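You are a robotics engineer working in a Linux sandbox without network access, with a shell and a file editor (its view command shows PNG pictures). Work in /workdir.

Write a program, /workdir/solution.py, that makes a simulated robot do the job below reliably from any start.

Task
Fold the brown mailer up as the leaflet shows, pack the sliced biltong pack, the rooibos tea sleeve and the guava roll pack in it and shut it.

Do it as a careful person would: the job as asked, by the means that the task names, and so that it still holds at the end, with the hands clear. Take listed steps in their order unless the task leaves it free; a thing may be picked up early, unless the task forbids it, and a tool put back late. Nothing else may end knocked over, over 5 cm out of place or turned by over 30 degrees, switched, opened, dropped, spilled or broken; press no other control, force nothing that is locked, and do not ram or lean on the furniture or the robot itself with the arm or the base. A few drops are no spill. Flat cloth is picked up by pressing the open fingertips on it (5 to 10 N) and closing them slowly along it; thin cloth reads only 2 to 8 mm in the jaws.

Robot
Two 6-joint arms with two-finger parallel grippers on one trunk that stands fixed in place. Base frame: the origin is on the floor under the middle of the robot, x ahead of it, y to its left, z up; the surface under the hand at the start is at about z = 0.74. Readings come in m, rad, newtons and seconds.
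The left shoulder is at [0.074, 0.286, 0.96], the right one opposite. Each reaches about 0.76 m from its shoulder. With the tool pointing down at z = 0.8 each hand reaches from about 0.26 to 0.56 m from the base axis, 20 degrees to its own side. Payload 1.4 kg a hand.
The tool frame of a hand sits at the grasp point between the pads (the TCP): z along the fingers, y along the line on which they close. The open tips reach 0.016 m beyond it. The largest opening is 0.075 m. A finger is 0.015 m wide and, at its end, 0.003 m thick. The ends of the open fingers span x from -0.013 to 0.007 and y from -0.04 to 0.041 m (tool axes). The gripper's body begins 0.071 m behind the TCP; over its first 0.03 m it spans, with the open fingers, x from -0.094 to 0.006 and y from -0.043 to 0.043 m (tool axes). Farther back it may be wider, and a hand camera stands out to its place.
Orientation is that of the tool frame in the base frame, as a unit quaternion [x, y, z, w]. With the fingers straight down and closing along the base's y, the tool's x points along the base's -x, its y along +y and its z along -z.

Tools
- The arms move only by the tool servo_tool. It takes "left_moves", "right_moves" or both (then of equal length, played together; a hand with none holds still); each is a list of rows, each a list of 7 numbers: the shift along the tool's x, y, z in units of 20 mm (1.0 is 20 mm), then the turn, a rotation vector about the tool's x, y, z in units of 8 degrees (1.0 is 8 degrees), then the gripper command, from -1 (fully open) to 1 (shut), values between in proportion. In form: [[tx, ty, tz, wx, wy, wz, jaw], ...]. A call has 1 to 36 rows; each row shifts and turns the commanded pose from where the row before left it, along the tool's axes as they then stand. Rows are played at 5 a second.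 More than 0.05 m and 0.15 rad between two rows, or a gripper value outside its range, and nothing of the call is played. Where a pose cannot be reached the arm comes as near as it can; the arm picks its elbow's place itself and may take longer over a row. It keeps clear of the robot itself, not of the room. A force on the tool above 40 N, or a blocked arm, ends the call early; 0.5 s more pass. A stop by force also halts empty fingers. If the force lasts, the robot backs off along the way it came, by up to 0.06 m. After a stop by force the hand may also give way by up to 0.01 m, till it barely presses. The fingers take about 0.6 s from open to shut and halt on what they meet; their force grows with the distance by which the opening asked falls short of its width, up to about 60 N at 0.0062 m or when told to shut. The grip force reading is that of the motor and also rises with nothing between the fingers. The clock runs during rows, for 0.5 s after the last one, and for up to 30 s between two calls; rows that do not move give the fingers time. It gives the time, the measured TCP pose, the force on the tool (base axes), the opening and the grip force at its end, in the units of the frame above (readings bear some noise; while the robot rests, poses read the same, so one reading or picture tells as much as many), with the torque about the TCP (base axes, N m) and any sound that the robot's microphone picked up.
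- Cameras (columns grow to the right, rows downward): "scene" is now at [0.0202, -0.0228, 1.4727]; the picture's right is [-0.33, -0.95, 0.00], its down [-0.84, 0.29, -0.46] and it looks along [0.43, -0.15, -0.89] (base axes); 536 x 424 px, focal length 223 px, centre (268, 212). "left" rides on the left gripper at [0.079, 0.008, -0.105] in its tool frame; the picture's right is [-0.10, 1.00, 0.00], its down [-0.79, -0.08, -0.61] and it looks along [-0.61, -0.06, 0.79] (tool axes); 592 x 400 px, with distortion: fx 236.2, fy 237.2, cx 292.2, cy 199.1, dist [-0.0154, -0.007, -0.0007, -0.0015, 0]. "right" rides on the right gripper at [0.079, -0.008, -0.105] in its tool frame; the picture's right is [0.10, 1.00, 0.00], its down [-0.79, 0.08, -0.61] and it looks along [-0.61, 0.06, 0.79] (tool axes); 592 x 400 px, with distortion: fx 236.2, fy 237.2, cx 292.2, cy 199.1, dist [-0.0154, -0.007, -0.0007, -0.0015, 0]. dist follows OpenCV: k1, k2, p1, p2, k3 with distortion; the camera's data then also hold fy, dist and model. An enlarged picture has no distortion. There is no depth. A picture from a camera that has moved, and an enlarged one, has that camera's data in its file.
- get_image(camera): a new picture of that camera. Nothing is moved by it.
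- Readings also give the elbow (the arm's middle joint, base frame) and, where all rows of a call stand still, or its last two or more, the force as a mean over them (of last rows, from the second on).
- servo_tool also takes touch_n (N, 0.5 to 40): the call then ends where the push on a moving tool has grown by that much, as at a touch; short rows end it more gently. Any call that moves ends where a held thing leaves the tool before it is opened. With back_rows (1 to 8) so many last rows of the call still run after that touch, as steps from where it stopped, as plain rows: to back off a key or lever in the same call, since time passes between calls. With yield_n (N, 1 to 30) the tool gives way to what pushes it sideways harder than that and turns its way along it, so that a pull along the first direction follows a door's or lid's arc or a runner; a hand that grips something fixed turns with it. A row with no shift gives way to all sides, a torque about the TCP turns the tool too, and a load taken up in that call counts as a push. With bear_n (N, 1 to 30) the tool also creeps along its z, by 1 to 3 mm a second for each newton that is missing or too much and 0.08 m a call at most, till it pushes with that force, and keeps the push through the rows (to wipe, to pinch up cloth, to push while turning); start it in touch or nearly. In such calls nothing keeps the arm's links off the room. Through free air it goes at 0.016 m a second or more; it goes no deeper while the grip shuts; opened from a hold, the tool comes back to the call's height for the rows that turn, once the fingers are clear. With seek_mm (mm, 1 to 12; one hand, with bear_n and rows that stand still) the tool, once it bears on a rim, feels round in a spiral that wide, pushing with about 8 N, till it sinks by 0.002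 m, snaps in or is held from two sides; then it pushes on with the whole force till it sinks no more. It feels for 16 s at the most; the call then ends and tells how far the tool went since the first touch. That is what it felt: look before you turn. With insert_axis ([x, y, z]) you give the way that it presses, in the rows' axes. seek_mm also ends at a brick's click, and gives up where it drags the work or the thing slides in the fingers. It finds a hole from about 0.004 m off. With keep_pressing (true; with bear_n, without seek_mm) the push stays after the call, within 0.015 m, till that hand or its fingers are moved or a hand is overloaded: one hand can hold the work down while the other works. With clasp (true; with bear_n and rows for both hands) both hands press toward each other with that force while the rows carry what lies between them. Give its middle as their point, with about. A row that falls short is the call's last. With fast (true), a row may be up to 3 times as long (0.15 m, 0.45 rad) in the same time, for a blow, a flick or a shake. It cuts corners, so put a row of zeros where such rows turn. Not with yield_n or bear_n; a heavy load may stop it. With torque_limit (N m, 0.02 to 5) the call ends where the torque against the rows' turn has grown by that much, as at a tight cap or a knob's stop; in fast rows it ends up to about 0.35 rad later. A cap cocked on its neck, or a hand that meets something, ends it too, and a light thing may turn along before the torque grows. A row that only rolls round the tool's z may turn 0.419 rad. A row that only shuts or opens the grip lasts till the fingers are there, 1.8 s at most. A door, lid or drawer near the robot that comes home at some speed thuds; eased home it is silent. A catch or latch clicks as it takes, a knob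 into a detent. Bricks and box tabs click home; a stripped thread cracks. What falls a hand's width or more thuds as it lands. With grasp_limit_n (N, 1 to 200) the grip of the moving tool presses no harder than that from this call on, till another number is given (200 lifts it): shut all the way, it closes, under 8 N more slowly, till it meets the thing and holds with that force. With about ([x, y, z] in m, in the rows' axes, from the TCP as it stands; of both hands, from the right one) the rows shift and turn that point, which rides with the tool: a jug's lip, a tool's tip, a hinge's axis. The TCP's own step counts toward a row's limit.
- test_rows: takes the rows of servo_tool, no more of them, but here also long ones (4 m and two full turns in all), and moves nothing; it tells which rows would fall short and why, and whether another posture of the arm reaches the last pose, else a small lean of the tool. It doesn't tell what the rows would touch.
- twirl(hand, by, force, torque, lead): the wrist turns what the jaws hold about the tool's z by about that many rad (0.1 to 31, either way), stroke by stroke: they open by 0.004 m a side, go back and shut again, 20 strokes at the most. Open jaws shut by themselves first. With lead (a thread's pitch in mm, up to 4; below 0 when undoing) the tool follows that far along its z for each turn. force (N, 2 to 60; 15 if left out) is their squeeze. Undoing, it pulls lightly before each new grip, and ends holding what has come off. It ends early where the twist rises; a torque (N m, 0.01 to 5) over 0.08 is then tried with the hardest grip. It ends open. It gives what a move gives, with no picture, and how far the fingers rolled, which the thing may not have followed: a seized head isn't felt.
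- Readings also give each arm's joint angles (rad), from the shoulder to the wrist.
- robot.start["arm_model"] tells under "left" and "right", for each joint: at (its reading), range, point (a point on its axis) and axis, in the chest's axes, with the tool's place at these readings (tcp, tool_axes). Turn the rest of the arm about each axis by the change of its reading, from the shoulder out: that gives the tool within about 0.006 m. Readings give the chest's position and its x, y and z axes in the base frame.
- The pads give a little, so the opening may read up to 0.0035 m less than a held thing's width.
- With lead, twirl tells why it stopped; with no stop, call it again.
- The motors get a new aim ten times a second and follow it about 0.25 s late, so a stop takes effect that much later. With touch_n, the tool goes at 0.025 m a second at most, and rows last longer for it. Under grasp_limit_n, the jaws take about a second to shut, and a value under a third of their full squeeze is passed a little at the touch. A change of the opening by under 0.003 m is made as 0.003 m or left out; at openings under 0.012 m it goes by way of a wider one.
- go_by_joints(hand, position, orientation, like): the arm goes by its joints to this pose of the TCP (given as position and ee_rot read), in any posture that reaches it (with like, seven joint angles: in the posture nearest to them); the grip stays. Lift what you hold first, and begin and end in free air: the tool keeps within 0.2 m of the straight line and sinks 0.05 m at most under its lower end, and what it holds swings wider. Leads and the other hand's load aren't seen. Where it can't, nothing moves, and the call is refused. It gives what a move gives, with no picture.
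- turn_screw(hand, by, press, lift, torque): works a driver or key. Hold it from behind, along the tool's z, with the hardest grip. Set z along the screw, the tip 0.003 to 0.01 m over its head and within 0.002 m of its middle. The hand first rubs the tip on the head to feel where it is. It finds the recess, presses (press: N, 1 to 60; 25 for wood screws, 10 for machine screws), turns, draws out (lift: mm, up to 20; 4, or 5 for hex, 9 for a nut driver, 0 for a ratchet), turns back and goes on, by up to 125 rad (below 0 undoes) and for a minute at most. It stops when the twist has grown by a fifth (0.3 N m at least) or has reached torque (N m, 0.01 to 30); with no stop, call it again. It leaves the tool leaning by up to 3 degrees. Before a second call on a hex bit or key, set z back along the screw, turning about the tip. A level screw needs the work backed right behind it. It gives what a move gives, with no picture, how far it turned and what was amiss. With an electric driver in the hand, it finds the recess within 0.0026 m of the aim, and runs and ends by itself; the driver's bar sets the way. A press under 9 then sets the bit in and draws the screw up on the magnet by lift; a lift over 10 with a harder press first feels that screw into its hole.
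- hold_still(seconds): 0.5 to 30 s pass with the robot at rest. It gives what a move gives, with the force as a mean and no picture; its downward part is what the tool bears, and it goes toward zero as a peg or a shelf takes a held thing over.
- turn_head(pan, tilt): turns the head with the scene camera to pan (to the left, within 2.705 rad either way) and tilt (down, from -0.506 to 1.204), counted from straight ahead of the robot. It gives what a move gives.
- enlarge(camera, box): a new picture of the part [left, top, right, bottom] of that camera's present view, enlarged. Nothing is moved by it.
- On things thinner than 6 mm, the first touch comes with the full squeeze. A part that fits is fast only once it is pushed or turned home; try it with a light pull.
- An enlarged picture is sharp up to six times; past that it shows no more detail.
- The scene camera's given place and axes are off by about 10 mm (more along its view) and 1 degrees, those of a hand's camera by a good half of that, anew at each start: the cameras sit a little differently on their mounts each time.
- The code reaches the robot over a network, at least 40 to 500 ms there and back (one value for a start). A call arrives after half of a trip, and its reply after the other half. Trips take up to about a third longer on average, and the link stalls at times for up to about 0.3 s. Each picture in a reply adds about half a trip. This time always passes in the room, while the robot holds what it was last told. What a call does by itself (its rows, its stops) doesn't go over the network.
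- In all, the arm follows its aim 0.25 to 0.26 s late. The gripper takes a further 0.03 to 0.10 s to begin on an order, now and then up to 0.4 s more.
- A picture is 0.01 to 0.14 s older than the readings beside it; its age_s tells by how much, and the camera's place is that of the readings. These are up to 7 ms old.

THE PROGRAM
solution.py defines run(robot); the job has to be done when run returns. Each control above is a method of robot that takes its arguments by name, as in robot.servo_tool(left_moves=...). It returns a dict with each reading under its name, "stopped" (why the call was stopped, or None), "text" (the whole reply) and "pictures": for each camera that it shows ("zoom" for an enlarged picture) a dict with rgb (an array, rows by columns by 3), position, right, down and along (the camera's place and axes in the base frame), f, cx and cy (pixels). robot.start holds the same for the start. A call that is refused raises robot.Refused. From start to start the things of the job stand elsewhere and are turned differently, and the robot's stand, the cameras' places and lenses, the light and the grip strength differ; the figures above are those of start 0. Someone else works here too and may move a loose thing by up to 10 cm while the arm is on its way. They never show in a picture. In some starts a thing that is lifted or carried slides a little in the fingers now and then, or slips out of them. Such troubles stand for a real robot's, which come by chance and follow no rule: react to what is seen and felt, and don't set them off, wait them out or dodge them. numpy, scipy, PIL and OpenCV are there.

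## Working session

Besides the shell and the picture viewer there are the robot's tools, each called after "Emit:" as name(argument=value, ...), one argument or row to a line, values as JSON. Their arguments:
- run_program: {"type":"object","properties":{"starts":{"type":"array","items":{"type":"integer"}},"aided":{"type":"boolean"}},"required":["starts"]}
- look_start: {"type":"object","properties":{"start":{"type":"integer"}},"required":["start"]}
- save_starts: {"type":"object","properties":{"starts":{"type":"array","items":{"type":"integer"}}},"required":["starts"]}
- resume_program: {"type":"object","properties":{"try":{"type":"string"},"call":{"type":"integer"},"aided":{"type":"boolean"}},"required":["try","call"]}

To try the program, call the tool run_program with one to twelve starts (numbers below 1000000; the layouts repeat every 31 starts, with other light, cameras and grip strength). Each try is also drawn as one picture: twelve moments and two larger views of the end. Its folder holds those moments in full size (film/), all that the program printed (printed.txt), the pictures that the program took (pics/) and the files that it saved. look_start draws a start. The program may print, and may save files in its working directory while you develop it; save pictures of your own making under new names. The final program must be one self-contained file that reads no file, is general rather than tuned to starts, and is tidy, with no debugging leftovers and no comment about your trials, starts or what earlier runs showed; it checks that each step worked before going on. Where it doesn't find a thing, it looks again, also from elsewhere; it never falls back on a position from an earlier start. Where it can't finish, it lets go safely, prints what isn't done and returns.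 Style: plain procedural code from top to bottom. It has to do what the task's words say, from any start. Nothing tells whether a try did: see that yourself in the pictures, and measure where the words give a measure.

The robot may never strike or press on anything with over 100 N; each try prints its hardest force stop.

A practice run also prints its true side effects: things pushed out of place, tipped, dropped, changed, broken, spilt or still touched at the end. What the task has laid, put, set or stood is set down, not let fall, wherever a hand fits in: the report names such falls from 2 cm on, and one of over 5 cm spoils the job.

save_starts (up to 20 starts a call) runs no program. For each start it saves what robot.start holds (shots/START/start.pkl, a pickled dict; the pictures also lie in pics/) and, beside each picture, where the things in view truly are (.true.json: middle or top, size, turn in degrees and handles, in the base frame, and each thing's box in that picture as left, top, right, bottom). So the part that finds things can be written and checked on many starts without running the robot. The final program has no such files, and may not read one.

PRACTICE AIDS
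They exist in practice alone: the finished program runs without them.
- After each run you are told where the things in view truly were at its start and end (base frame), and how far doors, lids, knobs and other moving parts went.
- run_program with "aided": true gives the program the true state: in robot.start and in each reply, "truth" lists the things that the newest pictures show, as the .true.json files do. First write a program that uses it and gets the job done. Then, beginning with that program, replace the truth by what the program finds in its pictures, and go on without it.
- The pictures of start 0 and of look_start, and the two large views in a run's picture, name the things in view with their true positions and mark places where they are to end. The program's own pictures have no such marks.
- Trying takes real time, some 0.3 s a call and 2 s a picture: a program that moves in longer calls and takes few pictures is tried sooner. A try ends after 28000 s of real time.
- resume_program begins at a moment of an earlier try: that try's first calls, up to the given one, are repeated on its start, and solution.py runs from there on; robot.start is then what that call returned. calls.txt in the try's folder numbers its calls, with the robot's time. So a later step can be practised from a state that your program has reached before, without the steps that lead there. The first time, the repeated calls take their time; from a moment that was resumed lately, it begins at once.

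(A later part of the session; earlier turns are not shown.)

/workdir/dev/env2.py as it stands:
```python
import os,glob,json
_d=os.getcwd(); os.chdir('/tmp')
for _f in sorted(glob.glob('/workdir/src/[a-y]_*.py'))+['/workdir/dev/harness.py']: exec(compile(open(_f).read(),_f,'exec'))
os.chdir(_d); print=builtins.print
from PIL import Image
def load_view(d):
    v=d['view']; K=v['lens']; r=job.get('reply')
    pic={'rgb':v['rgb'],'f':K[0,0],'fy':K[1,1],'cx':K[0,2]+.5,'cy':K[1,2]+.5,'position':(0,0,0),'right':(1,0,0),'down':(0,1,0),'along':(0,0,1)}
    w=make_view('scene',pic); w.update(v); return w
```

```bash
cd /workdir; cat src/a_base.py src/b_motion.py
```

```text
"""Fold the brown mailer, pack three things into it and shut it.

Lengths are in mm and angles in degrees.  The room's frame is the robot's base
frame with z = 0 on the table.  The box's frame lies under the middle of its
floor: X to its right, Y toward its lid, Z up.
"""
import cv2
import numpy as np
from scipy.spatial import cKDTree
from scipy.spatial.transform import Rotation

HANDS = ('left', 'right')
SIDE = {'left': -1, 'right': 1}
OTHER = {'left': 'right', 'right': 'left'}
TABLE_HEIGHT = 740.0
job = {}


class GiveUp(Exception):
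    """A step could not be done."""


# ---------------------------------------------------------------- geometry

def vec(*values):
    return np.array(values, float)


def unit(v):
    return np.asarray(v, float) / np.linalg.norm(v)


def sin(angle):
    return np.sin(np.radians(angle))


def cos(angle):
    return np.cos(np.radians(angle))


def wrap(angle, period=360.0):
    return (angle + period / 2) % period - period / 2


def turn(x, y, z):
    """Rotation matrix of a rotation vector."""
    return cv2.Rodrigues(np.radians(vec(x, y, z)))[0]


def turn_of(matrix):
    """Rotation vector of a rotation matrix."""
    return Rotation.from_matrix(matrix).as_rotvec(degrees=True)


def pose(point=(0, 0, 0), axes=np.eye(3)):
    result = np.eye(4)
    result[:3, :3], result[:3, 3] = axes, point
    return result


def apply(frame, points):
    return np.asarray(points, float) @ frame[:3, :3].T + frame[:3, 3]


def nudged(frame, change):
    """A frame shifted and turned about its own origin, both in the room's axes."""
    return pose(frame[:3, 3] + change[:3], turn(*change[3:]) @ frame[:3, :3])


def change_of(old, new):
    return np.r_[new[:3, 3] - old[:3, 3], turn_of(new[:3, :3] @ old[:3, :3].T)]


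def room_point(point):
    """A point of the base frame, in metres, as a point of the room's frame."""
    return vec(*point) * 1000 - vec(0, 0, TABLE_HEIGHT)


# ---------------------------------------------------------------- the arms

FLIP = np.diag([-1.0, 1.0, -1.0])
WRIST_TO_TCP = vec(44, 0, 166.3)
UPPER_ARM, FOREARM, FOREARM_BEND, WRIST = 264.0, 252.24, 13.761, 74.0
JOINT_LOW = vec(-147, -87, 2, -87.9, -87.9, -117.9)
JOINT_HIGH = vec(147, 117, 175, 87.9, 87.9, 117.9)


def shoulder(hand):
    return vec(60, -300 * SIDE[hand], 220)


def forward(hand, q):
    """Pose of the TCP at these joint angles."""
    forearm = q[1] + q[2] - 90
    wrist = forearm + q[3]
    out = 20 + UPPER_ARM * sin(q[1]) + FOREARM * cos(forearm - FOREARM_BEND) + WRIST * cos(wrist)
    up = UPPER_ARM * cos(q[1]) - FOREARM * sin(forearm - FOREARM_BEND) - WRIST * sin(wrist)
    swing = turn(0, 0, q[0])
    axes = swing @ turn(0, wrist - 90, 0) @ turn(q[4], 0, 0) @ turn(0, 0, q[5]) @ FLIP
    return pose(shoulder(hand) + swing @ vec(out, 0, up) + axes @ WRIST_TO_TCP, axes)


def inverse(hand, frame):
    """Joint angles for a pose of the TCP, and the room left to the nearest limit."""
    centre = apply(frame, -WRIST_TO_TCP) - shoulder(hand)
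    swing = np.degrees(np.arctan2(centre[1], centre[0]))
    m = turn(0, 0, -swing) @ frame[:3, :3] @ FLIP
    wrist = np.degrees(np.arctan2(m[0, 2], m[2, 2])) + 90
    out = np.hypot(*centre[:2]) - 20 - WRIST * cos(wrist)
    up = centre[2] + WRIST * sin(wrist)
    slack = UPPER_ARM + FOREARM - 4 - np.hypot(out, up)
    span = np.clip(np.hypot(out, up), 30, UPPER_ARM + FOREARM - 4)
    upper = np.degrees(np.arctan2(out, up) - np.arccos(
        (span ** 2 + UPPER_ARM ** 2 - FOREARM ** 2) / (2 * span * UPPER_ARM)))
    bend = np.degrees(np.arccos((span ** 2 - UPPER_ARM ** 2 - FOREARM ** 2) / (2 * UPPER_ARM * FOREARM)))
    forearm = upper + bend - 90 + FOREARM_BEND
    q = vec(swing, upper, forearm - upper + 90, wrap(wrist - forearm),
            np.degrees(np.arcsin(np.clip(-m[1, 2], -1, 1))), np.degrees(np.arctan2(m[1, 0], m[1, 1])))
    return q, min((q - JOINT_LOW).min(), (JOINT_HIGH - q).min(), slack / 2)


def jacobian(hand, q):
    """Shift (mm) and turn (degrees) of the TCP for one degree of each joint."""
    here = forward(hand, q)
    return np.array([change_of(here, forward(hand, q + 0.01 * e)) * 100 for e in np.eye(6)]).T


# ---------------------------------------------------------------- the blank

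THICK = 2.8


def mirrored(half):
    return half + [(-x, y) for x, y in half[::-1]]


def blank_panels():
    """Each panel's parent, a point of its crease, the crease's axis and its outline on the flat blank."""
    panels = {
        'floor': (None, None, None, mirrored([(103.2, -61.5), (103.2, 61.5)])),
        'front': ('floor', (0, -61.5), (-1, 0), mirrored(
            [(0, -122.5), (5, -123.5), (9.5, -128), (11, -133), (100.4, -133), (100.4, -61.5)])),
        'back': ('floor', (0, 61.5), (1, 0), mirrored([(100.4, 61.5), (100.4, 134.4)])),
        'lid': ('back', (0, 134.4), (1, 0), mirrored([(92, 134.4), (92, 253.7)])),
        'flap': ('lid', (0, 253.7), (1, 0), mirrored(
            [(87, 253.7), (87, 300), (85.5, 308), (81, 314.5), (74.5, 319), (67, 320.4)]))}
    ear = [(100, 65), (154, 65), (157, 68), (157, 116.5), (132.5, 129.5), (100, 132)]
    for hand, s in SIDE.items():
        for name, parent, crease, outline in (
                ('outer', 'floor', 103.2, [(103.2, -62.7), (176.3, -62.7), (176.3, 62.7), (103.2, 62.7)]),
                ('top', hand + ' outer', 176.3, [(176.3, -58.5), (183.2, -58.5), (183.2, 58.5), (176.3, 58.5)]),
                ('inner', hand + ' top', 183.2, [(183.2, -58.5), (253.6, -55.5), (253.6, 55.5), (183.2, 58.5)]),
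                ('front ear', 'front', 100, [(x, -y) for x, y in ear]),
                ('back ear', 'back', 100, ear),
                ('wing', 'lid', 92, [(92, 137.5), (103, 139.5), (117, 145.5), (131, 155.5), (144, 169.5),
                                     (155.6, 187.5), (155.6, 224), (92, 246)])):
            panels[f'{hand} {name}'] = (parent, (s * crease, 0), (0, -s), [(s * x, y) for x, y in outline])
    return panels


PANELS = blank_panels()
CREASES = list(PANELS)[1:]
BOX_KEYS = ['x', 'y', 'yaw'] + CREASES
SLOTS = [[(s * 94.3, t * 19.5), (s * 99, t * 19.5), (s * 99, t * 45), (s * 94.3, t * 45)]
         for s in (-1, 1) for t in (-1, 1)]


def box_frame(box):
    return pose((box['x'], box['y'], 0), turn(0, 0, box['yaw']))


def panel_frames(box):
    """For each panel, the frame that carries points of the flat blank's middle plane into the room."""
    frames = {'floor': box_frame(box) @ pose((0, 0, THICK / 2))}
    for name in CREASES:
        parent, point, axis, _ = PANELS[name]
        point, axes = vec(*point, 0), turn(*vec(*axis, 0) * box[name])
        frames[name] = frames[parent] @ pose(point - axes @ point, axes)
    return frames


# ---------------------------------------------------------------- what is believed
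# One Kalman filter holds the arms' and cameras' errors, the box's place and its creases' angles.
# An arm has six joint offsets, a shift, its camera's shift and turn, and a gain for sag.

PART = {'left': slice(0, 16), 'right': slice(16, 32), 'scene': slice(32, 38), 'box': slice(38, 57)}
MIDDLE_POSTURE = vec(0, 35, 105, 30, 0, 0)


def first_belief():
    arm = [2.5] * 6 + [12] * 3 + [5] * 3 + [0.6] * 3 + [0.4]
    job['mean'] = np.zeros(57)
    job['mean'][[15, 31]] = -0.6
    job['spread'] = np.diag(vec(*arm, *arm, 8, 8, 12, 1, 1, 1, 300, 300, 180, *[0.05] * 16) ** 2)


def the_box():
    return dict(zip(BOX_KEYS, job['mean'][PART['box']]))


def expect(changes, doubt):
    """Set what is believed of the box after it was handled, and how doubtful that is."""
    for key, value in changes.items():
        i = PART['box'].start + BOX_KEYS.index(key)
        job['mean'][i] = value
        job['spread'][i, :] = job['spread'][:, i] = 0
        job['spread'][i, i] = doubt ** 2


def may_have_slid(shift, angle):
    i = PART['box'].start
    job['spread'][i:i + 3, i:i + 3] += np.diag(vec(shift, shift, angle) ** 2)


def arm_errors(hand, mean=None):
    """An arm's joint offsets, joint gains and shift."""
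    errors = (job['mean'] if mean is None else mean)[PART[hand]]
    middle = MIDDLE_POSTURE + vec(40 * SIDE[hand], 0, 0, 0, 0, 0)
    gains = vec(1, 1, 1, 1, 1, 0) * np.radians(errors[15])
    shift = errors[6:9] + (forward(hand, middle) - forward(hand, middle + errors[:6]))[:3, 3]
    return errors[:6] - gains * middle, 1 + gains, shift


def true_pose(hand, q, mean=None):
    """Where the TCP truly is when the joints read q."""
    offsets, gains, shift = arm_errors(hand, mean)
    return pose(shift) @ forward(hand, q * gains + offsets)


def joints_for(hand, frame):
    """The joint readings at which the TCP truly has this pose, and the room left to the nearest limit."""
    offsets, gains, shift = arm_errors(hand)
    q, room = inverse(hand, pose(-shift) @ frame)
    q = (q - offsets) / gains
    return q, min(room, (q - JOINT_LOW).min(), (JOINT_HIGH - q).min())


# ---------------------------------------------------------------- moving

STIFFNESS = vec(80, 80, 80, 13, 10, 10)
FRICTION = vec(0.15, 0.65, 0.45, 0.35, 0.35, 0.3)
NO_PUSH = np.zeros(6)


def call(name, **arguments):
    reply = getattr(job['robot'], name)(**arguments)
    if 'left_position' in reply:
        job['reply'] = reply
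    return reply


def read_pose(hand):
    reply = job['reply']
    return pose(room_point(reply[hand + '_position']), Rotation.from_quat(reply[hand + '_ee_rot']).as_matrix())


def read_joints(hand):
    return inverse(hand, read_pose(hand))[0]


def read_width(hand):
    return job['reply'][hand + '_width'] * 1000


def hand_pose(hand):
    return true_pose(hand, read_joints(hand))


def take_over(hand):
    """Go on from where the arm now is."""
    q = read_joints(hand)
    width = job[hand]['width'] if hand in job else read_width(hand)
    job[hand] = {'sent': read_pose(hand), 'q': q, 'aim': q, 'drag': np.zeros(6), 'width': width, 'push': NO_PUSH}


def stretches(hand, way, by_joints):
    """The stretches of a way, each as (start, end) with a pose or joint angles, an opening and a push."""
    arm = job[hand]
    places = [(arm['q'] if by_joints else true_pose(hand, arm['q']), arm['width'], arm['push'])]
    for frame, width, push in way:
        places.append((joints_for(hand, frame)[0] if by_joints else frame, width, push))
    return list(zip(places, places[1:]))


def between(hand, start, end, part):
    """Joint readings, opening and push part way along a stretch."""
    if start[0].ndim == 1:
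        q = start[0] + (end[0] - start[0]) * part
    else:
        q = joints_for(hand, nudged(start[0], change_of(start[0], end[0]) * part))[0]
    q = np.clip(q, JOINT_LOW + 1, JOINT_HIGH - 1)
    return q, start[1] + (end[1] - start[1]) * part, start[2] + (end[2] - start[2]) * part


def rows_needed(hand, start, end, speed):
    frames = [forward(hand, between(hand, start, end, part)[0]) for part in (0, 0.25, 0.5, 0.75, 1)]
    changes = np.array([change_of(a, b) for a, b in zip(frames, frames[1:])])
    length = max(np.linalg.norm(changes[:, :3], axis=1).sum() + 2 * np.linalg.norm(end[2] - start[2]),
                 2.5 * np.linalg.norm(changes[:, 3:], axis=1).sum())
    return max(1, int(np.ceil(length * 5 / speed)))


def command_for(hand, q, width, push):
    """The pose to send so that the soft, sticky joints come to q and push with that force (N) and moment (N m)."""
    arm = job[hand]
    aim = q.copy()
    if push.any():
        slopes = jacobian(hand, q)
        aim += np.degrees((np.degrees(slopes[:3].T @ push[:3] / 1000) + slopes[3:].T @ push[3:]) / STIFFNESS)
    drag = np.clip(arm['drag'] + (aim - arm['aim']) / 0.1, -1, 1)
    arm.update(q=q, aim=aim, drag=drag, width=width, push=push)
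    return forward(hand, np.clip(aim + FRICTION * drag, JOINT_LOW, JOINT_HIGH)), width


def move(ways, speed=100, by_joints=False, **options):
    """Take each hand through its list of (pose, opening, push), all hands in step, at about speed mm/s."""
    count = max(map(len, ways.values()))
    parts = {hand: stretches(hand, way + way[-1:] * (count - len(way)), by_joints) for hand, way in ways.items()}
    steps = []
    for i in range(count):
        n = max(rows_needed(hand, *parts[hand][i], speed) for hand in ways)
        steps += [{hand: command_for(hand, *between(hand, *parts[hand][i], (k + 1) / n)) for hand in ways}
                  for k in range(n)]
    fast = speed > 110
    rows = {hand: [] for hand in ways}
    for step in steps:
        changes = {hand: change_of(job[hand]['sent'], step[hand][0]) for hand in ways}
        size = max(max(np.linalg.norm(c[:3]) / 48, np.linalg.norm(c[3:]) / 8.3) for c in changes.values())
        n = max(1, int(np.ceil(size / (3 if fast else 1))))
        for hand, change in changes.items():
            for _ in range(n):
                back = job[hand]['sent'][:3, :3].T
                jaw = np.clip(1 - 2 * step[hand][1] / 75, -1, 1)
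                rows[hand].append(np.r_[back @ change[:3] / n / 20, back @ change[3:] / n / 8, jaw].tolist())
                job[hand]['sent'] = nudged(job[hand]['sent'], change / n)
    if fast:
        options['fast'] = True
    for first in range(0, len(rows[hand]), 36):
        reply = call('servo_tool', **{h + '_moves': rows[h][first:first + 36] for h in ways}, **options)
        if reply['stopped'] or 'out of reach' in reply['text']:
            for hand in HANDS if reply['stopped'] else ways:
                take_over(hand)
            return False
    return True


def aim(point, lean, camera, width=0.0, finger=0, push=(0, 0, 0), frame=np.eye(4)):
    """A waypoint that puts the fingertips at a point of some frame.

    The fingers lean from straight down by the vector lean (degrees, toward x and y), and the camera's side
    of the hand faces the bearing camera.  With finger 1 or -1, the point is for that finger's pad.
    """
    axes = turn(lean[1], -lean[0], 0) @ turn(0, 0, camera + 180) @ FLIP
    tool = pose(point, axes) @ pose((0, -finger * width / 2, -16))
    return frame @ tool, float(width), np.r_[frame[:3, :3] @ vec(*push), 0, 0, 0]
```

```bash
cd /workdir; cat src/e_fold.py; cat dev/harness.py; cat dev/g1.py; cat dev/L.py; cat dev/b.sh
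```

```text
# ---------------------------------------------------------------- poses at the box

WALL_SIDE = {'front': -1, 'back': 1}


def shaped(angles):
    """The panels' frames in the box's frame, with some creases at other angles than they now are."""
    return panel_frames({**the_box(), 'x': 0, 'y': 0, 'yaw': 0, **angles})


def at_box(point, lean=(0, 0), width=0.0, finger=0, push=(0, 0, 0), camera=270):
    """A waypoint in the box's frame.  With the usual camera bearing, finger is -1 on the right and 1 on the left."""
    return aim(point, lean, camera, width, finger, push, box_frame(the_box()))


def eased(waypoint, back=0.0, up=0.0, width=None):
    """A waypoint without its push, drawn back along the fingers and raised."""
    frame = pose((0, 0, up)) @ waypoint[0] @ pose((0, 0, -back))
    return frame, waypoint[1] if width is None else float(width), NO_PUSH


def here(hand):
    return true_pose(hand, job[hand]['q']), job[hand]['width'], NO_PUSH


def reaching(y):
    """How far a hand leans forward to reach so far back on the blank."""
    return np.interp(y, (0, 90), (0, 14))


def holding(hand, x, y, push):
    """Shut fingers pressing the card down."""
    return at_box((x, y, THICK), (-20 * SIDE[hand], reaching(y) + 4), push=push)


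def go_to(targets, height=60):
    """Take hands up from where they are and across to points above their targets."""
    def above(waypoint):
        return eased(waypoint, up=max(0, height - apply(waypoint[0], (0, 0, 16))[2]))
    move({hand: [here(hand), above(here(hand)), above(target)] for hand, target in targets.items()}, 250)


# ---------------------------------------------------------------- starting the creases

def pad_on_edge(hand, crease, panel, point, angle, gap, push):
    """The pad of the open hand's outer finger at the end of a panel; the push is along the panel, off it and down."""
    s = SIDE[hand]
    frame = shaped({crease: angle})[panel]
    tip = apply(frame, (s * (point[0] + gap), point[1], -THICK / 2))
    force = -s * push[0] * frame[:3, 0] + push[1] * frame[:3, 2] - vec(0, 0, push[2])
    return at_box(tip, (-9 * s, reaching(point[1])), 45, -s, force)


def lift_edge(hand, crease, panel, point, hold, resists, press, top):
    """Raise a flat panel by the friction of a pad pressed against its end, far enough to leave a gap under it."""
    s, other = SIDE[hand], OTHER[hand]

    def pad(angle, gap, *push):
        return pad_on_edge(hand, crease, panel, point, angle, gap, push or (0, 0, 0))
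    held = holding(other, *hold, (s * press / 2, 0, -12))
    go_to({other: held, hand: pad(0, 8)})
    move({other: [eased(held, up=4), held], hand: [eased(pad(0, 8), up=8), eased(pad(0, 8), up=3)]}, 100)
    move({hand: [pad(0, 7, 0, 0, 2), pad(0, -2, press, 0, 2), pad(0, -2, press, 0, 0)]
          + [pad(angle, -2, press, resists * min(1, angle / 10), 0) for angle in np.linspace(0, top, 7)[1:]]}, 40)
    T('lifted', [hand])
    move({hand: [pad(top, 0), pad(0.8 * top, 18)]}, 80)
    expect({crease: 0.54 * (top - 12)}, 8)


def behind_edge(hand, panel, point, angles, gap=0.0, force=0.0):
    """Shut fingertips under the end of a raised panel or, once that is steep, against its outer face."""
    s = SIDE[hand]
    frame = shaped(angles)[panel]
    slope = 90 + np.degrees(np.arctan2(-frame[0, 0], s * frame[2, 0]))
    steep = max(slope, 55)
    tip = (apply(frame, (s * point[0], point[1], -THICK / 2))
           - np.interp(slope, (15, 90), (9, 15)) * vec(s * cos(steep), 0, sin(steep))
           + (3 + gap) * vec(s * sin(steep), 0, -cos(steep)))
    tip[2] = max(tip[2], 2.5)
    lean = np.interp(slope, (20, 90, 170), (32, 20, 10))
    return at_box(tip, (-s * lean, reaching(point[1])), push=force * (frame[:3, 2] - vec(s * max(0, cos(slope)), 0, 0)))


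def sweep_ear(hand, wall):
    """Lay an ear that is a little raised over onto its wall, so that it stands up when let go."""
    ear = f'{hand} {wall} ear'
    start = the_box()[ear]

    def behind(angle, gap=0.0, force=0.0):
        return behind_edge(hand, ear, (157, 90 * WALL_SIDE[wall]), {ear: angle}, gap, force)
    ready = behind(start, 12)
    move({hand: [eased(ready, 15), eased(ready, 5)]}, 100)
    move({hand: [ready] + [behind(angle, 0, min(2, (angle - start) / 10)) for angle in np.linspace(start, 178, 10)]
          + [behind(178, 0, 3)]}, 70)
    T('swept', [hand])
    move({hand: [behind(angle) for angle in (165, 135, 105)] + [eased(behind(85, 10), up=25)]}, 150)
    expect({ear: 90}, 8)


def crease_ear(hand, wall):
    ear, y = f'{hand} {wall} ear', 90 * WALL_SIDE[wall]
    lift_edge(hand, ear, ear, (157, y), (-45 * SIDE[hand], y), 1.5, 4.6, 54)
    T('let go'); use_truth()
    sweep_ear(hand, wall)
    T(ear); use_truth()


def sweep_side(hand):
    """Push a side whose end is a little raised past upright, so that it stays half way up."""
    outer, top, inner = (f'{hand} {name}' for name in ('outer', 'top', 'inner'))
    start = the_box()

    def behind(angle, gap=0.0, force=0.0):
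        return behind_edge(hand, inner, (253.6, 0), {outer: angle, top: start[top] + 5 * force,
                                                     inner: start[inner] + 4 * force}, gap, force)
    ready = behind(start[outer], 12)
    move({hand: [eased(ready, 15), eased(ready, 5)]}, 100)
    move({hand: [ready] + [behind(angle, 0, min(1.2, (angle - start[outer]) / 10))
                           for angle in np.linspace(start[outer], 100, 10)]}, 90)
    T('swept', [hand]); SH()
    move({hand: [behind(80), behind(60), eased(behind(45, 10), up=20)]}, 150)
    expect({outer: 50}, 8)


def start_side(hand):
    lift_edge(hand, hand + ' top', hand + ' inner', (253.6, 0), (-45 * SIDE[hand], 0), 1.9, 5.5, 56)
    T('let go'); use_truth()
    sweep_side(hand)
    T('side'); use_truth()


# ---------------------------------------------------------------- raising the walls

# For each half of a wall's way up: where the fingertips go on its ear (from the floor's edge and from the wall),
# and how far the fingers would lean forward with the wall flat.
EAR_GRIPS = {('front', 0): (30, 16, 28), ('front', 1): (26, 22, 80), ('back', 0): (20, 16, 7), ('back', 1): (30, 22, -50)}


def on_ear(hand, wall, half, angle, width=0.0, moment=0.0, down=0.0):
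    """A firm grip on an ear, with its wall at this angle; the hand presses down and gives the crease its moment."""
    s, t, ear = SIDE[hand], WALL_SIDE[wall], f'{hand} {wall} ear'
    out, up, lean = EAR_GRIPS[wall, half]
    flat = aim((s * 100, t * (61.5 + out), THICK / 2 + up), (0, lean), 270)[0]
    tool = shaped({wall: angle})[wall] @ np.linalg.inv(shaped({wall: 0})[wall]) @ flat
    frame = box_frame(the_box())
    moment += down * (t * tool[1, 3] - 61.5) / 1000
    return frame @ tool, float(width), np.r_[0, 0, -down, frame[:3, 0] * t * moment]


def take_ear(hand, wall, half):
    ready = on_ear(hand, wall, half, the_box()[wall], 36)
    go_to({hand: eased(ready, 55)}, 110)
    move({hand: [eased(ready, 55), ready]}, 100)
    move({hand: [eased(ready, width=0)]}, grasp_limit_n=200)
    T('pinched', [hand])


def turn_wall(hand, wall, half, end):
    start = the_box()[wall]
    move({hand: [on_ear(hand, wall, half, angle, 0, 0.25 * min(1, (angle - start + 5) / 30), 5)
                 for angle in np.linspace(start, end, 7)]}, 60)
    expect({wall: min(end, 92), f'{hand} {wall} ear': 90}, 3)
    T('turned', [hand]); SH()


def let_go(hand):
    move({hand: [eased(here(hand), width=36)] * 2 + [eased(here(hand), 55, width=36)]}, 100)


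def raise_wall(wall):
    """Turn a wall upright hand over hand; the right hand is left holding it."""
    take_ear('left', wall, 0)
    turn_wall('left', wall, 0, 46); use_truth()
    take_ear('right', wall, 1)
    let_go('left'); use_truth()
    turn_wall('right', wall, 1, 94); use_truth()


def bars(hand, front, back, up=0.0):
    """The sloping sides of the open fingers lying across the top edges of both ears, pressing on each as told."""
    s, half = SIDE[hand], 27
    level = aim((s * 84, 0, 67.5), (-42 * s, 0), 90 + 90 * s)[0]
    pivot, axes = vec(s * 100, -half, 67.5), turn(0 if back else 22, 0, 0)
    tool = pose(pivot - axes @ pivot + (0, 0, up), axes) @ level
    moment = sum(np.cross(vec(s * 100, y, 67.5) - tool[:3, 3], (0, 0, -force)) for y, force in ((-half, front), (half, back)))
    frame = box_frame(the_box())
    return frame @ tool, 2.0 * half - 5, np.r_[0, 0, -front - back, frame[:3, :3] @ moment / 1000]


def stand_walls():
    raise_wall('back')
    move({'right': [on_ear('right', 'back', 1, angle) for angle in (80, 65, 48)]}, 80)
    let_go('right'); T('back'); use_truth()
    raise_wall('front')
    go_to({'left': bars('left', 0, 0, 25)}, 110)
    move({'left': [bars('left', 0, 0, 5), bars('left', 8, 0)]}, 60); T('bar', ['left']); SH()
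    let_go('right'); T('bar alone', ['left']); use_truth()
    take_ear('right', 'back', 1)
    turn_wall('right', 'back', 1, 94)
    move({'left': [bars('left', 7.5, 7.5)]}, 60); T('bars', ['left']); SH()
    let_go('right'); T('bars alone', ['left']); SH(-120); use_truth()


# ======== development harness
import builtins, pickle, os, sys
np.set_printoptions(precision=1, suppress=True, linewidth=220)
_log = open('log.txt', 'w')
def print(*a, **k): builtins.print(*a, file=_log, flush=True, **k)
_call, _observe, _move, _make_view = call, observe, move, make_view
TRACK = []
TN = {'front wall': 'front', 'back wall': 'back', 'lid': 'lid', 'tuck flap': 'flap'}
for _h in HANDS: TN.update({f'{_h} {a}': f'{_h} {b}' for a, b in (('outer wall', 'outer'), ('wall top', 'top'), ('inner wall', 'inner'), ('front ear',) * 2, ('back ear',) * 2, ('lid wing', 'wing'))})
def true_box(things=None):
    T = {t['name']: t for t in (things or job.get('truth', []))}; box = job.setdefault('tbox', {k: 0. for k in BOX_KEYS}); m = T.get('brown mailer')
    for n, k in TN.items():
        if 'brown mailer ' + n in T: box[k] = T['brown mailer ' + n]['now']
    if m:
        box.update(x=m['centre'][0] * 1000, y=m['centre'][1] * 1000, yaw=m['yaw']); job['ttilt'] = (m['tilt'], round(m['centre'][2] * 1000 - 741))
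        A = [(0, 0)]; B = [m['centre'][:2]]
        for n, k in TN.items():
            t = T.get('brown mailer ' + n)
            if t and 'pivot' in t and PANELS[k][0] == 'floor': A.append(PANELS[k][1]); B.append(t['pivot'][:2])
        if len(A) > 3:
            A = np.array(A) @ [1, 1j]; B = np.array(B) @ [1000, 1000j]; e = ((B - B.mean()) * (A - A.mean()).conj()).sum(); box['yaw'] = np.degrees(np.angle(e))
    return dict(box)
def call(name, **k):
    r = _call(name, **k); job['n'] = job.get('n', 0) + 1
    if 'truth' in r: job['truth'] = r['truth']; true_box()
    if name == 'servo_tool':
        extra = [l for l in r['text'].split('\n') if l and not l.startswith(('left_', 'right_', 'clock', 'chest', 'head', 'stops so', 'stopped in')) and 'joints allow' not in l]
        if r['stopped'] or extra: print(f'  ![{job["n"]}]', r['stopped'], extra)
    return r
def move(ways, *a, **k):
    for h, w in ways.items():
        m = min(joints_for(h, p[0])[1] for p in w)
        if m < 1.5: print(f'  IK [{job.get("n",0)+1}]', h, round(m, 1), min((joints_for(h, p[0]) for p in w), key=lambda t: t[1])[0])
    ok = _move(ways, *a, **k)
    for h in ways: TRACK.append((job['n'], h, job[h]['q'], job[h]['aim'], job[h]['drag'], job[h]['sent'], job[h]['push'], read_joints(h), job['reply'][h + '_contact_force'], job['reply'][h + '_moment']))
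    return ok
def overlay(view, camera, box, scale=1):
    im = cv2.resize(view['rgb'], None, fx=scale, fy=scale, interpolation=cv2.INTER_CUBIC)
    for u, v in view['edges'][0]: cv2.circle(im, (int((u + .5) * scale), int((v + .5) * scale)), 0, (0, 255, 0), -1)
    for u, v in silhouette(view, camera, box)[2]: cv2.circle(im, (int((u + .5) * scale), int((v + .5) * scale)), 0 if scale < 1.5 else 1, (255, 0, 0), -1)
    return im
def observe(view, *a, **k):
    pickle.dump({'view': {n: view[n] for n in ('source', 'rgb', 'lens', 'given', 'q') if n in view}, 'mean': job['mean'], 'spread': job['spread'], 'tbox': dict(job.get('tbox', {}))}, open(f'obs{job["n"]:03d}.pkl', 'wb'))
    ok = _observe(view, *a, **k); c, b, hits, ch, sd = view['fit']
    print(f'  obs[{job["n"]}] {view["source"][0]} {"ok" if ok else "BAD"} {hits}/{len(view["edges"][0])} cam{ch[:6]} box{ch[6:9]}', ' '.join(f'{short(n)}={b[n]:.0f}' for n, s in zip(CREASES, sd[9:]) if s > 1.5))
    cv2.imwrite(f'obs{job["n"]:03d}.jpg', overlay(view, c, b)[..., ::-1])
    return ok
def short(n): return n if ' ' not in n else n[0].upper() + ''.join(w[0] for w in n.split()[1:])
def T(tag='', hands=()):
    b = true_box(); o = f'[{job.get("n")}] {tag} ({b["x"]:.0f},{b["y"]:.0f},{b["yaw"]:.1f})' + (f' tilt{job["ttilt"]}' if job.get('ttilt', (0, 0))[0] else '') + ' ' + ' '.join(f'{short(n)}={b[n]:.0f}' for n in CREASES if abs(b[n]) >= 1.5)
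    F = np.linalg.inv(box_frame(b if b['x'] else the_box()))
    for h in hands:
        o += f' | {h[0]} tip{apply(F @ hand_pose(h), (0, 0, 16))} e{F[:3, :3] @ (hand_pose(h) - true_pose(h, job[h]["q"]))[:3, 3]} F{F[:3, :3] @ vec(*job["reply"][h + "_contact_force"])} w{read_width(h):.1f}'
    print(o); return b
def use_truth(place=True, creases=True):
    b = true_box()
    if place: expect({k: b[k] for k in ('x', 'y')}, 0.4); expect({'yaw': b['yaw']}, 0.2)
    if creases: expect({k: b[k] for k in CREASES}, 0.2)
def checkpoint(tag=''):
    pickle.dump({k: v for k, v in job.items() if k not in ('robot', 'reply')}, open(f'state{job["n"]:03d}.pkl', 'wb')); print(f'== checkpoint {job["n"]} {tag} t={job["reply"]["clock"]:.0f}')
def begin(robot):
    job.clear(); job.update(robot=robot, reply=robot.start, n=0)
    if 'STATE' in globals():
        import base64; job.update(pickle.loads(base64.b64decode(STATE)))
        if 'left_position' not in robot.start: job['reply'] = robot.hold_still(seconds=0.5); job['n'] += 1
        return True
    job['truth'] = robot.start.get('truth', []); first_belief()
    for h in HANDS: take_over(h)
    return False
def zoom(point=None, half=70):
    b = the_box(); c = job['scene']; p = vec(b['x'], b['y'], 40) if point is None else apply(box_frame(b), point)
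    (u, v), _ = project(c, c['given'], p); hh = half * 424 / 536; u = np.clip(u, half, 536 - half); v = np.clip(v, hh, 424 - hh)
    return call('enlarge', camera='scene', box=[int(u - half), int(v - hh), int(u + half), int(v + hh)])['pictures']['zoom']
def SH(*a, **k): pass
def ears():
    lift_edge('left', 'left outer', 'left inner', (253.6, 0), (20, 0), 1.2, 4, 36); T('side'); use_truth()
    lift_edge('right', 'right top', 'right inner', (253.6, 0), (-20, 0), 1.9, 5.5, 48); T('side'); use_truth()
    for hand, wall in (('right', 'back'), ('left', 'back'), ('left', 'front'), ('right', 'front')): crease_ear(hand, wall)
def run(robot):
    begin(robot); use_truth(); move({hand: [own_side(hand, 380, 200, 100, 0, 0, 180)] for hand in HANDS}, 250, by_joints=True); ears(); checkpoint()
import sys
exec(open('/workdir/dev/env2.py').read()); exec(open('/workdir/dev/sim.py').read())
for _f in sys.argv[1].split(','): exec(open(f'/workdir/dev/{_f}.py').read())
exec(sys.argv[2])
if 's' in globals() and hasattr(s,'save'): s.save()
#!/bin/bash
# b.sh [-s STATEFILE] files... : build solution.py from src + harness + files
cd /workdir; S=""
if [ "$1" = "-s" ]; then S="$2"; shift 2; fi
cat src/a_base.py src/b_motion.py src/c_vision.py $(ls src/[d-y]_*.py 2>/dev/null) dev/harness.py > solution.py
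if [ -n "$S" ]; then echo "STATE='$(base64 -w0 $S)'" >> solution.py; fi
cat "$@" >> solution.py
python -m py_compile solution.py
```

```bash
cd /workdir; cat src/c_vision.py src/d_setup.py
```

```text
# ---------------------------------------------------------------- seeing

def camera_axes(picture):
    u, _, v = np.linalg.svd(np.c_[picture['right'], picture['down'], picture['along']])
    return u @ v


def mount(hand):
    """The pose that a hand's camera is said to have in the tool's frame."""
    s = -SIDE[hand]
    axes = camera_axes({'right': (-0.099 * s, 0.995, 0.0), 'down': (-0.785, -0.078 * s, -0.614),
                        'along': (-0.611, -0.061 * s, 0.789)})
    return pose((79, 8 * s, -105), axes)


def camera_pose(view, mean):
    if view['source'] == 'scene':
        return nudged(view['given'], mean[PART['scene']])
    hand = view['source']
    return true_pose(hand, view['q'], mean) @ nudged(mount(hand), mean[PART[hand]][9:15])


def make_view(source, picture):
    """A picture without distortion, with its colour maps and what is needed to place its camera."""
    rgb = np.ascontiguousarray(picture['rgb'])
    lens = np.array([[picture['f'], 0, picture['cx'] - 0.5],
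                     [0, picture.get('fy', picture['f']), picture['cy'] - 0.5], [0, 0, 1]])
    if 'dist' in picture:
        rgb = cv2.undistort(rgb, lens, np.array(picture['dist'], float))
    smooth = cv2.GaussianBlur(rgb.astype(np.float32), (0, 0), 0.8)
    log = np.log(smooth + 6)
    view = {'source': source, 'rgb': rgb, 'lens': lens, 'light': smooth.mean(2),
            'warm': log[..., 0] - log[..., 2], 'green': 2 * log[..., 1] - log[..., 0] - log[..., 2],
            'red over blue': smooth[..., 0] - smooth[..., 2],
            'given': pose(room_point(picture['position']), camera_axes(picture))}
    if source != 'scene':
        view['q'] = read_joints(source)
    view['edges'] = card_edges(view)
    return view


def photo(source):
    return make_view(source, call('get_image', camera=source)['pictures'][source])


def project(view, camera, points):
    local = (points - camera[:3, 3]) @ camera[:3, :3] @ view['lens'].T
    return local[..., :2] / np.maximum(local[..., 2:], 1), local[..., 2]


def sample(image, pixels):
    pixels = pixels.astype(np.float32)
    return cv2.remap(image, pixels[:, :1], pixels[:, 1:], cv2.INTER_LINEAR, borderMode=cv2.BORDER_REPLICATE)[:, 0]


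def card_edges(view):
    """Pixels where brown card borders on the blue table, and the outward normal at each."""
    warm, green, light = view['warm'], view['green'], view['light']
    du, dv = (cv2.Sobel(view['red over blue'], cv2.CV_32F, *order) / 8 for order in ((1, 0), (0, 1)))
    slope = np.hypot(du, dv)
    v, u = (index[:32000] + 3 for index in np.nonzero(((slope > 3) & (warm > -0.25))[3:-3, 3:-3]))
    if not len(u):
        return np.zeros((0, 2)), np.zeros((0, 2))
    pixels = np.c_[u, v].astype(float)
    normals = -np.c_[du[v, u], dv[v, u]] / slope[v, u][:, None]
    before, here, after = sample(slope, pixels - normals), slope[v, u], sample(slope, pixels + normals)
    keep = (here >= before) & (here > after)
    pixels += normals * np.clip((before - after) / (2 * np.minimum(before - 2 * here + after, -1e-3)),
                                -0.5, 0.5)[:, None]
    for distance in (2.5, 4.5):
        inside = pixels - distance * normals
        keep &= (sample(warm, inside) > 0.12) & (sample(green, inside) > -0.04) & (sample(light, inside) > 30)
    keep &= np.min([sample(warm, pixels + distance * normals) for distance in (2, 3.5, 5, 7)], 0) < -0.12
    return pixels[keep], normals[keep]


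def rim_of(outlines, step=2.5):
    """Points along closed outlines, and the direction at each."""
    points, directions = [], []
    for outline in outlines:
        for a, b in zip(outline, outline[1:] + outline[:1]):
            a, b = vec(*a, 0), vec(*b, 0)
            n = int(round(np.linalg.norm(b - a) / step))
            points += [a + (b - a) * (k + 0.5) / n for k in range(n)]
            directions += [unit(b - a) for _ in range(n)]
    return np.array(points), np.array(directions)


RIMS = {name: rim_of([panel[3]] + (SLOTS if name == 'floor' else [])) for name, panel in PANELS.items()}


def paint(mask, view, camera, corners, value):
    """Fill the picture of a flat shape, cut off where it passes behind the camera."""
    depths = (corners - camera[:3, 3]) @ camera[:3, 2] - 10
    kept = []
    for a, b, near, far in zip(corners, np.roll(corners, -1, 0), depths, np.roll(depths, -1)):
        if near > 0:
            kept.append(a)
        if near * far < 0:
            kept.append(a + (b - a) * near / (near - far))
    if len(kept) > 2:
        pixels = project(view, camera, np.array(kept))[0]
        cv2.fillPoly(mask, [np.round(pixels * 16).astype(np.int32)], value, shift=4)


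def silhouette(view, camera, box):
    """Points of the box's outline in a view: their panels, places, pixels and outward normals."""
    mask = np.zeros(view['light'].shape, np.uint8)
    panels, points, ahead = [], [], []
    for index, (name, frame) in enumerate(panel_frames(box).items()):
        face = THICK / 2 * np.sign((camera[:3, 3] - frame[:3, 3]) @ frame[:3, 2])
        for outline, value in [(PANELS[name][3], 1)] + [(slot, 0) for slot in SLOTS if name == 'floor']:
            paint(mask, view, camera, apply(frame, [(x, y, face) for x, y in outline]), value)
        rim, directions = RIMS[name]
        panels.append(np.full(len(rim), index))
        points.append(apply(frame, rim + (0, 0, face)))
        ahead.append(apply(frame, rim + directions + (0, 0, face)))
    panels, points = np.concatenate(panels), np.vstack(points)
    pixels, depths = project(view, camera, points)
    along = project(view, camera, np.vstack(ahead))[0] - pixels
    normals = np.c_[along[:, 1], -along[:, 0]] / (np.linalg.norm(along, axis=1)[:, None] + 1e-9)
    one, other = (sample(mask.astype(np.float32), pixels + s * 1.8 * normals) for s in (1, -1))
    normals[one > other] *= -1
    keep = (abs(one - other) > 0.5) & (depths > 20) & (pixels > -40).all(1) & (pixels < vec(*mask.shape[::-1]) + 40).all(1)
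    return panels[keep], points[keep], pixels[keep], normals[keep]


def carried_by():
    """Which creases each panel turns with."""
    table = np.zeros((len(PANELS), len(CREASES)))
    for row, name in enumerate(PANELS):
        while name != 'floor':
            table[row, CREASES.index(name)] = 1
            name = PANELS[name][0]
    return table


CARRIED_BY = carried_by()


def pixel_slopes(view, camera, box, panels, points, normals):
    """How far outline points move along their normals for a unit change of the camera and of the box."""
    here = project(view, camera, points)[0]
    pull = np.array([((project(view, camera, points + 0.01 * e)[0] - here) * normals).sum(1) * 100
                     for e in np.eye(3)]).T
    frames = panel_frames(box)
    columns = [-pull, -np.radians(np.cross(points - camera[:3, 3], pull)), pull[:, :2],
               np.radians(np.cross(points - frames['floor'][:3, 3], pull))[:, 2]]
    for index, name in enumerate(CREASES):
        _, point, axis, _ = PANELS[name]
        lever = np.cross(points - apply(frames[name], (*point, 0)), pull)
        columns.append(np.radians(lever @ frames[name][:3, :3] @ vec(*axis, 0)) * CARRIED_BY[panels, index])
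    return np.column_stack(columns)


def changed(camera, box, change):
    return nudged(camera, change[:6]), {key: box[key] + value for key, value in zip(BOX_KEYS, change[6:])}


def match_outline(view, camera, box, spread, change, scale):
    """Refine a change of camera and box till the box's outline lies on the picture's edges."""
    edges, edge_normals = view['edges']
    prior = np.linalg.inv(spread)
    weight, hits = prior, 0
    for scale in np.maximum(scale * 0.72 ** np.arange(int(np.log(scale) / 0.33) + 4), 1):
        state = changed(camera, box, change)
        panels, points, pixels, normals = silhouette(view, *state)
        if min(len(pixels), len(edges)) < 10:
            break
        distances, nearest = cKDTree(np.c_[pixels, normals * (2 * scale + 4)]).query(
            np.c_[edges, edge_normals * (2 * scale + 4)])
        close = distances < 3 * scale + 4
        nearest = nearest[close]
        misses = ((pixels[nearest] - edges[close]) * normals[nearest]).sum(1)
        slopes = pixel_slopes(view, *state, panels[nearest], points[nearest], normals[nearest])
        trust = 1 / (1 + (misses / scale) ** 2) ** 2 / (3 * scale) ** 2
        weight = slopes.T @ (slopes * trust[:, None]) + prior
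        change = change - np.linalg.solve(weight, slopes.T @ (trust * misses) + prior @ change)
        hits = int((abs(misses) < 1.5).sum())
    return change, np.linalg.inv(weight), hits


def best_guess(view, camera, box, spread):
    """Of many likely changes of camera and box, the one whose outline lies nearest to the picture's edges."""
    edges, edge_normals = view['edges']
    panels, points, pixels, normals = (part[::2] for part in silhouette(view, camera, box))
    if min(len(pixels), len(edges)) < 10:
        return np.zeros(len(spread)), 1
    height, width = view['light'].shape
    nearness = np.empty((8, height + 2, width + 2), np.float32)
    for k in range(8):
        free = np.ones((height, width), np.uint8)
        u, v = np.round(edges[edge_normals @ vec(cos(45 * k), sin(45 * k)) > 0.8]).astype(int).T
        free[v, u] = 0
        nearness[k] = np.pad(np.exp(-cv2.distanceTransform(free, cv2.DIST_L2, 3) ** 2 / 72), 1)
    sectors = np.round(np.degrees(np.arctan2(normals[:, 1], normals[:, 0])) / 45).astype(int) % 8
    draws = np.random.default_rng(0).normal(size=(4000, len(spread))) * np.linspace(0, 1.5, 4000)[:, None] ** 0.3
    tries = draws @ np.linalg.cholesky(spread).T
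    du, dv = (tries @ pixel_slopes(view, camera, box, panels, points, np.tile(e, (len(points), 1))).T
              for e in np.eye(2))
    u = np.clip(np.round(pixels[:, 0] + du), -1, width).astype(int) + 1
    v = np.clip(np.round(pixels[:, 1] + dv), -1, height).astype(int) + 1
    scores = nearness[sectors, v, u].sum(1)
    return tries[scores.argmax()], float(np.clip(np.median(np.hypot(du, dv)), 3, 12))


def observe(view, least=0.4):
    """Update the belief from a view of the box; tells whether the box's outline was found in it."""
    mean, spread = job['mean'], job['spread']
    camera, box = camera_pose(view, mean), the_box()
    link = np.zeros((25, len(mean)))
    link[6:, PART['box']] = np.eye(19)
    for i in range(len(mean))[PART[view['source']]]:
        link[:6, i] = change_of(camera, camera_pose(view, mean + 0.01 * np.eye(len(mean))[i])) * 100
    jitter = 0.1 if view['source'] == 'scene' else 1.0
    doubt = link @ spread @ link.T + np.diag(np.r_[jitter * vec(0.8, 0.8, 0.8, 0.25, 0.25, 0.25), [0.01] * 19] ** 2)
    guess, scale = best_guess(view, camera, box, doubt)
    change, after, hits = max((match_outline(view, camera, box, doubt, start, scale) for start in (0 * guess, guess)),
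                              key=lambda result: result[2] - result[0] @ np.linalg.solve(doubt, result[0]))
    view['fit'] = changed(camera, box, change) + (hits, change, np.sqrt(np.diag(doubt)))
    if hits < max(40, least * len(view['edges'][0])):
        return False
    gain = spread @ link.T @ np.linalg.inv(doubt)
    job['mean'] = mean + gain @ change
    job['spread'] = spread - gain @ (doubt - after) @ gain.T
    return True


# ---------------------------------------------------------------- getting ready

def own_side(hand, x, y, z, lean_x=0, lean_in=0, camera=180, width=0):
    """A waypoint in the room, given as for the left hand and mirrored for the right one."""
    s = -SIDE[hand]
    return aim((x, s * y, z), (lean_x, -s * lean_in), s * camera, width)


def wake_up():
    """Send both arms to a known pose beside the work and turn the head to the table."""
    for hand in HANDS:
        frame = own_side(hand, 330, 330, 190)[0]
        call('go_by_joints', hand=hand, position=((frame[:3, 3] + (0, 0, TABLE_HEIGHT)) / 1000).tolist(),
             orientation=Rotation.from_matrix(frame[:3, :3]).as_quat().tolist(),
             like=job['reply'][hand + '_joint angles'])
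        take_over(hand)
        q = inverse(hand, frame)[0]
        job[hand].update(sent=frame, q=q, aim=q)
    call('turn_head', pan=0.0, tilt=1.1)


def calibrate():
    """Look at the flat blank from many postures to learn where the hands truly are."""
    views = []
    for posture in ((330, 140, 120, 0, 0, 180), (400, 120, 90, 0, 25, 90), (450, 130, 100, 25, 15, 130),
                    (330, 100, 70, 0, 45, 180), (430, 150, 90, -10, 10, 60), (390, 110, 60, 35, 15, 170)):
        move({hand: [own_side(hand, *posture)] for hand in HANDS}, 250, by_joints=True)
        for hand in HANDS:
            views.append(photo(hand))
            observe(views[-1])
    return views
```

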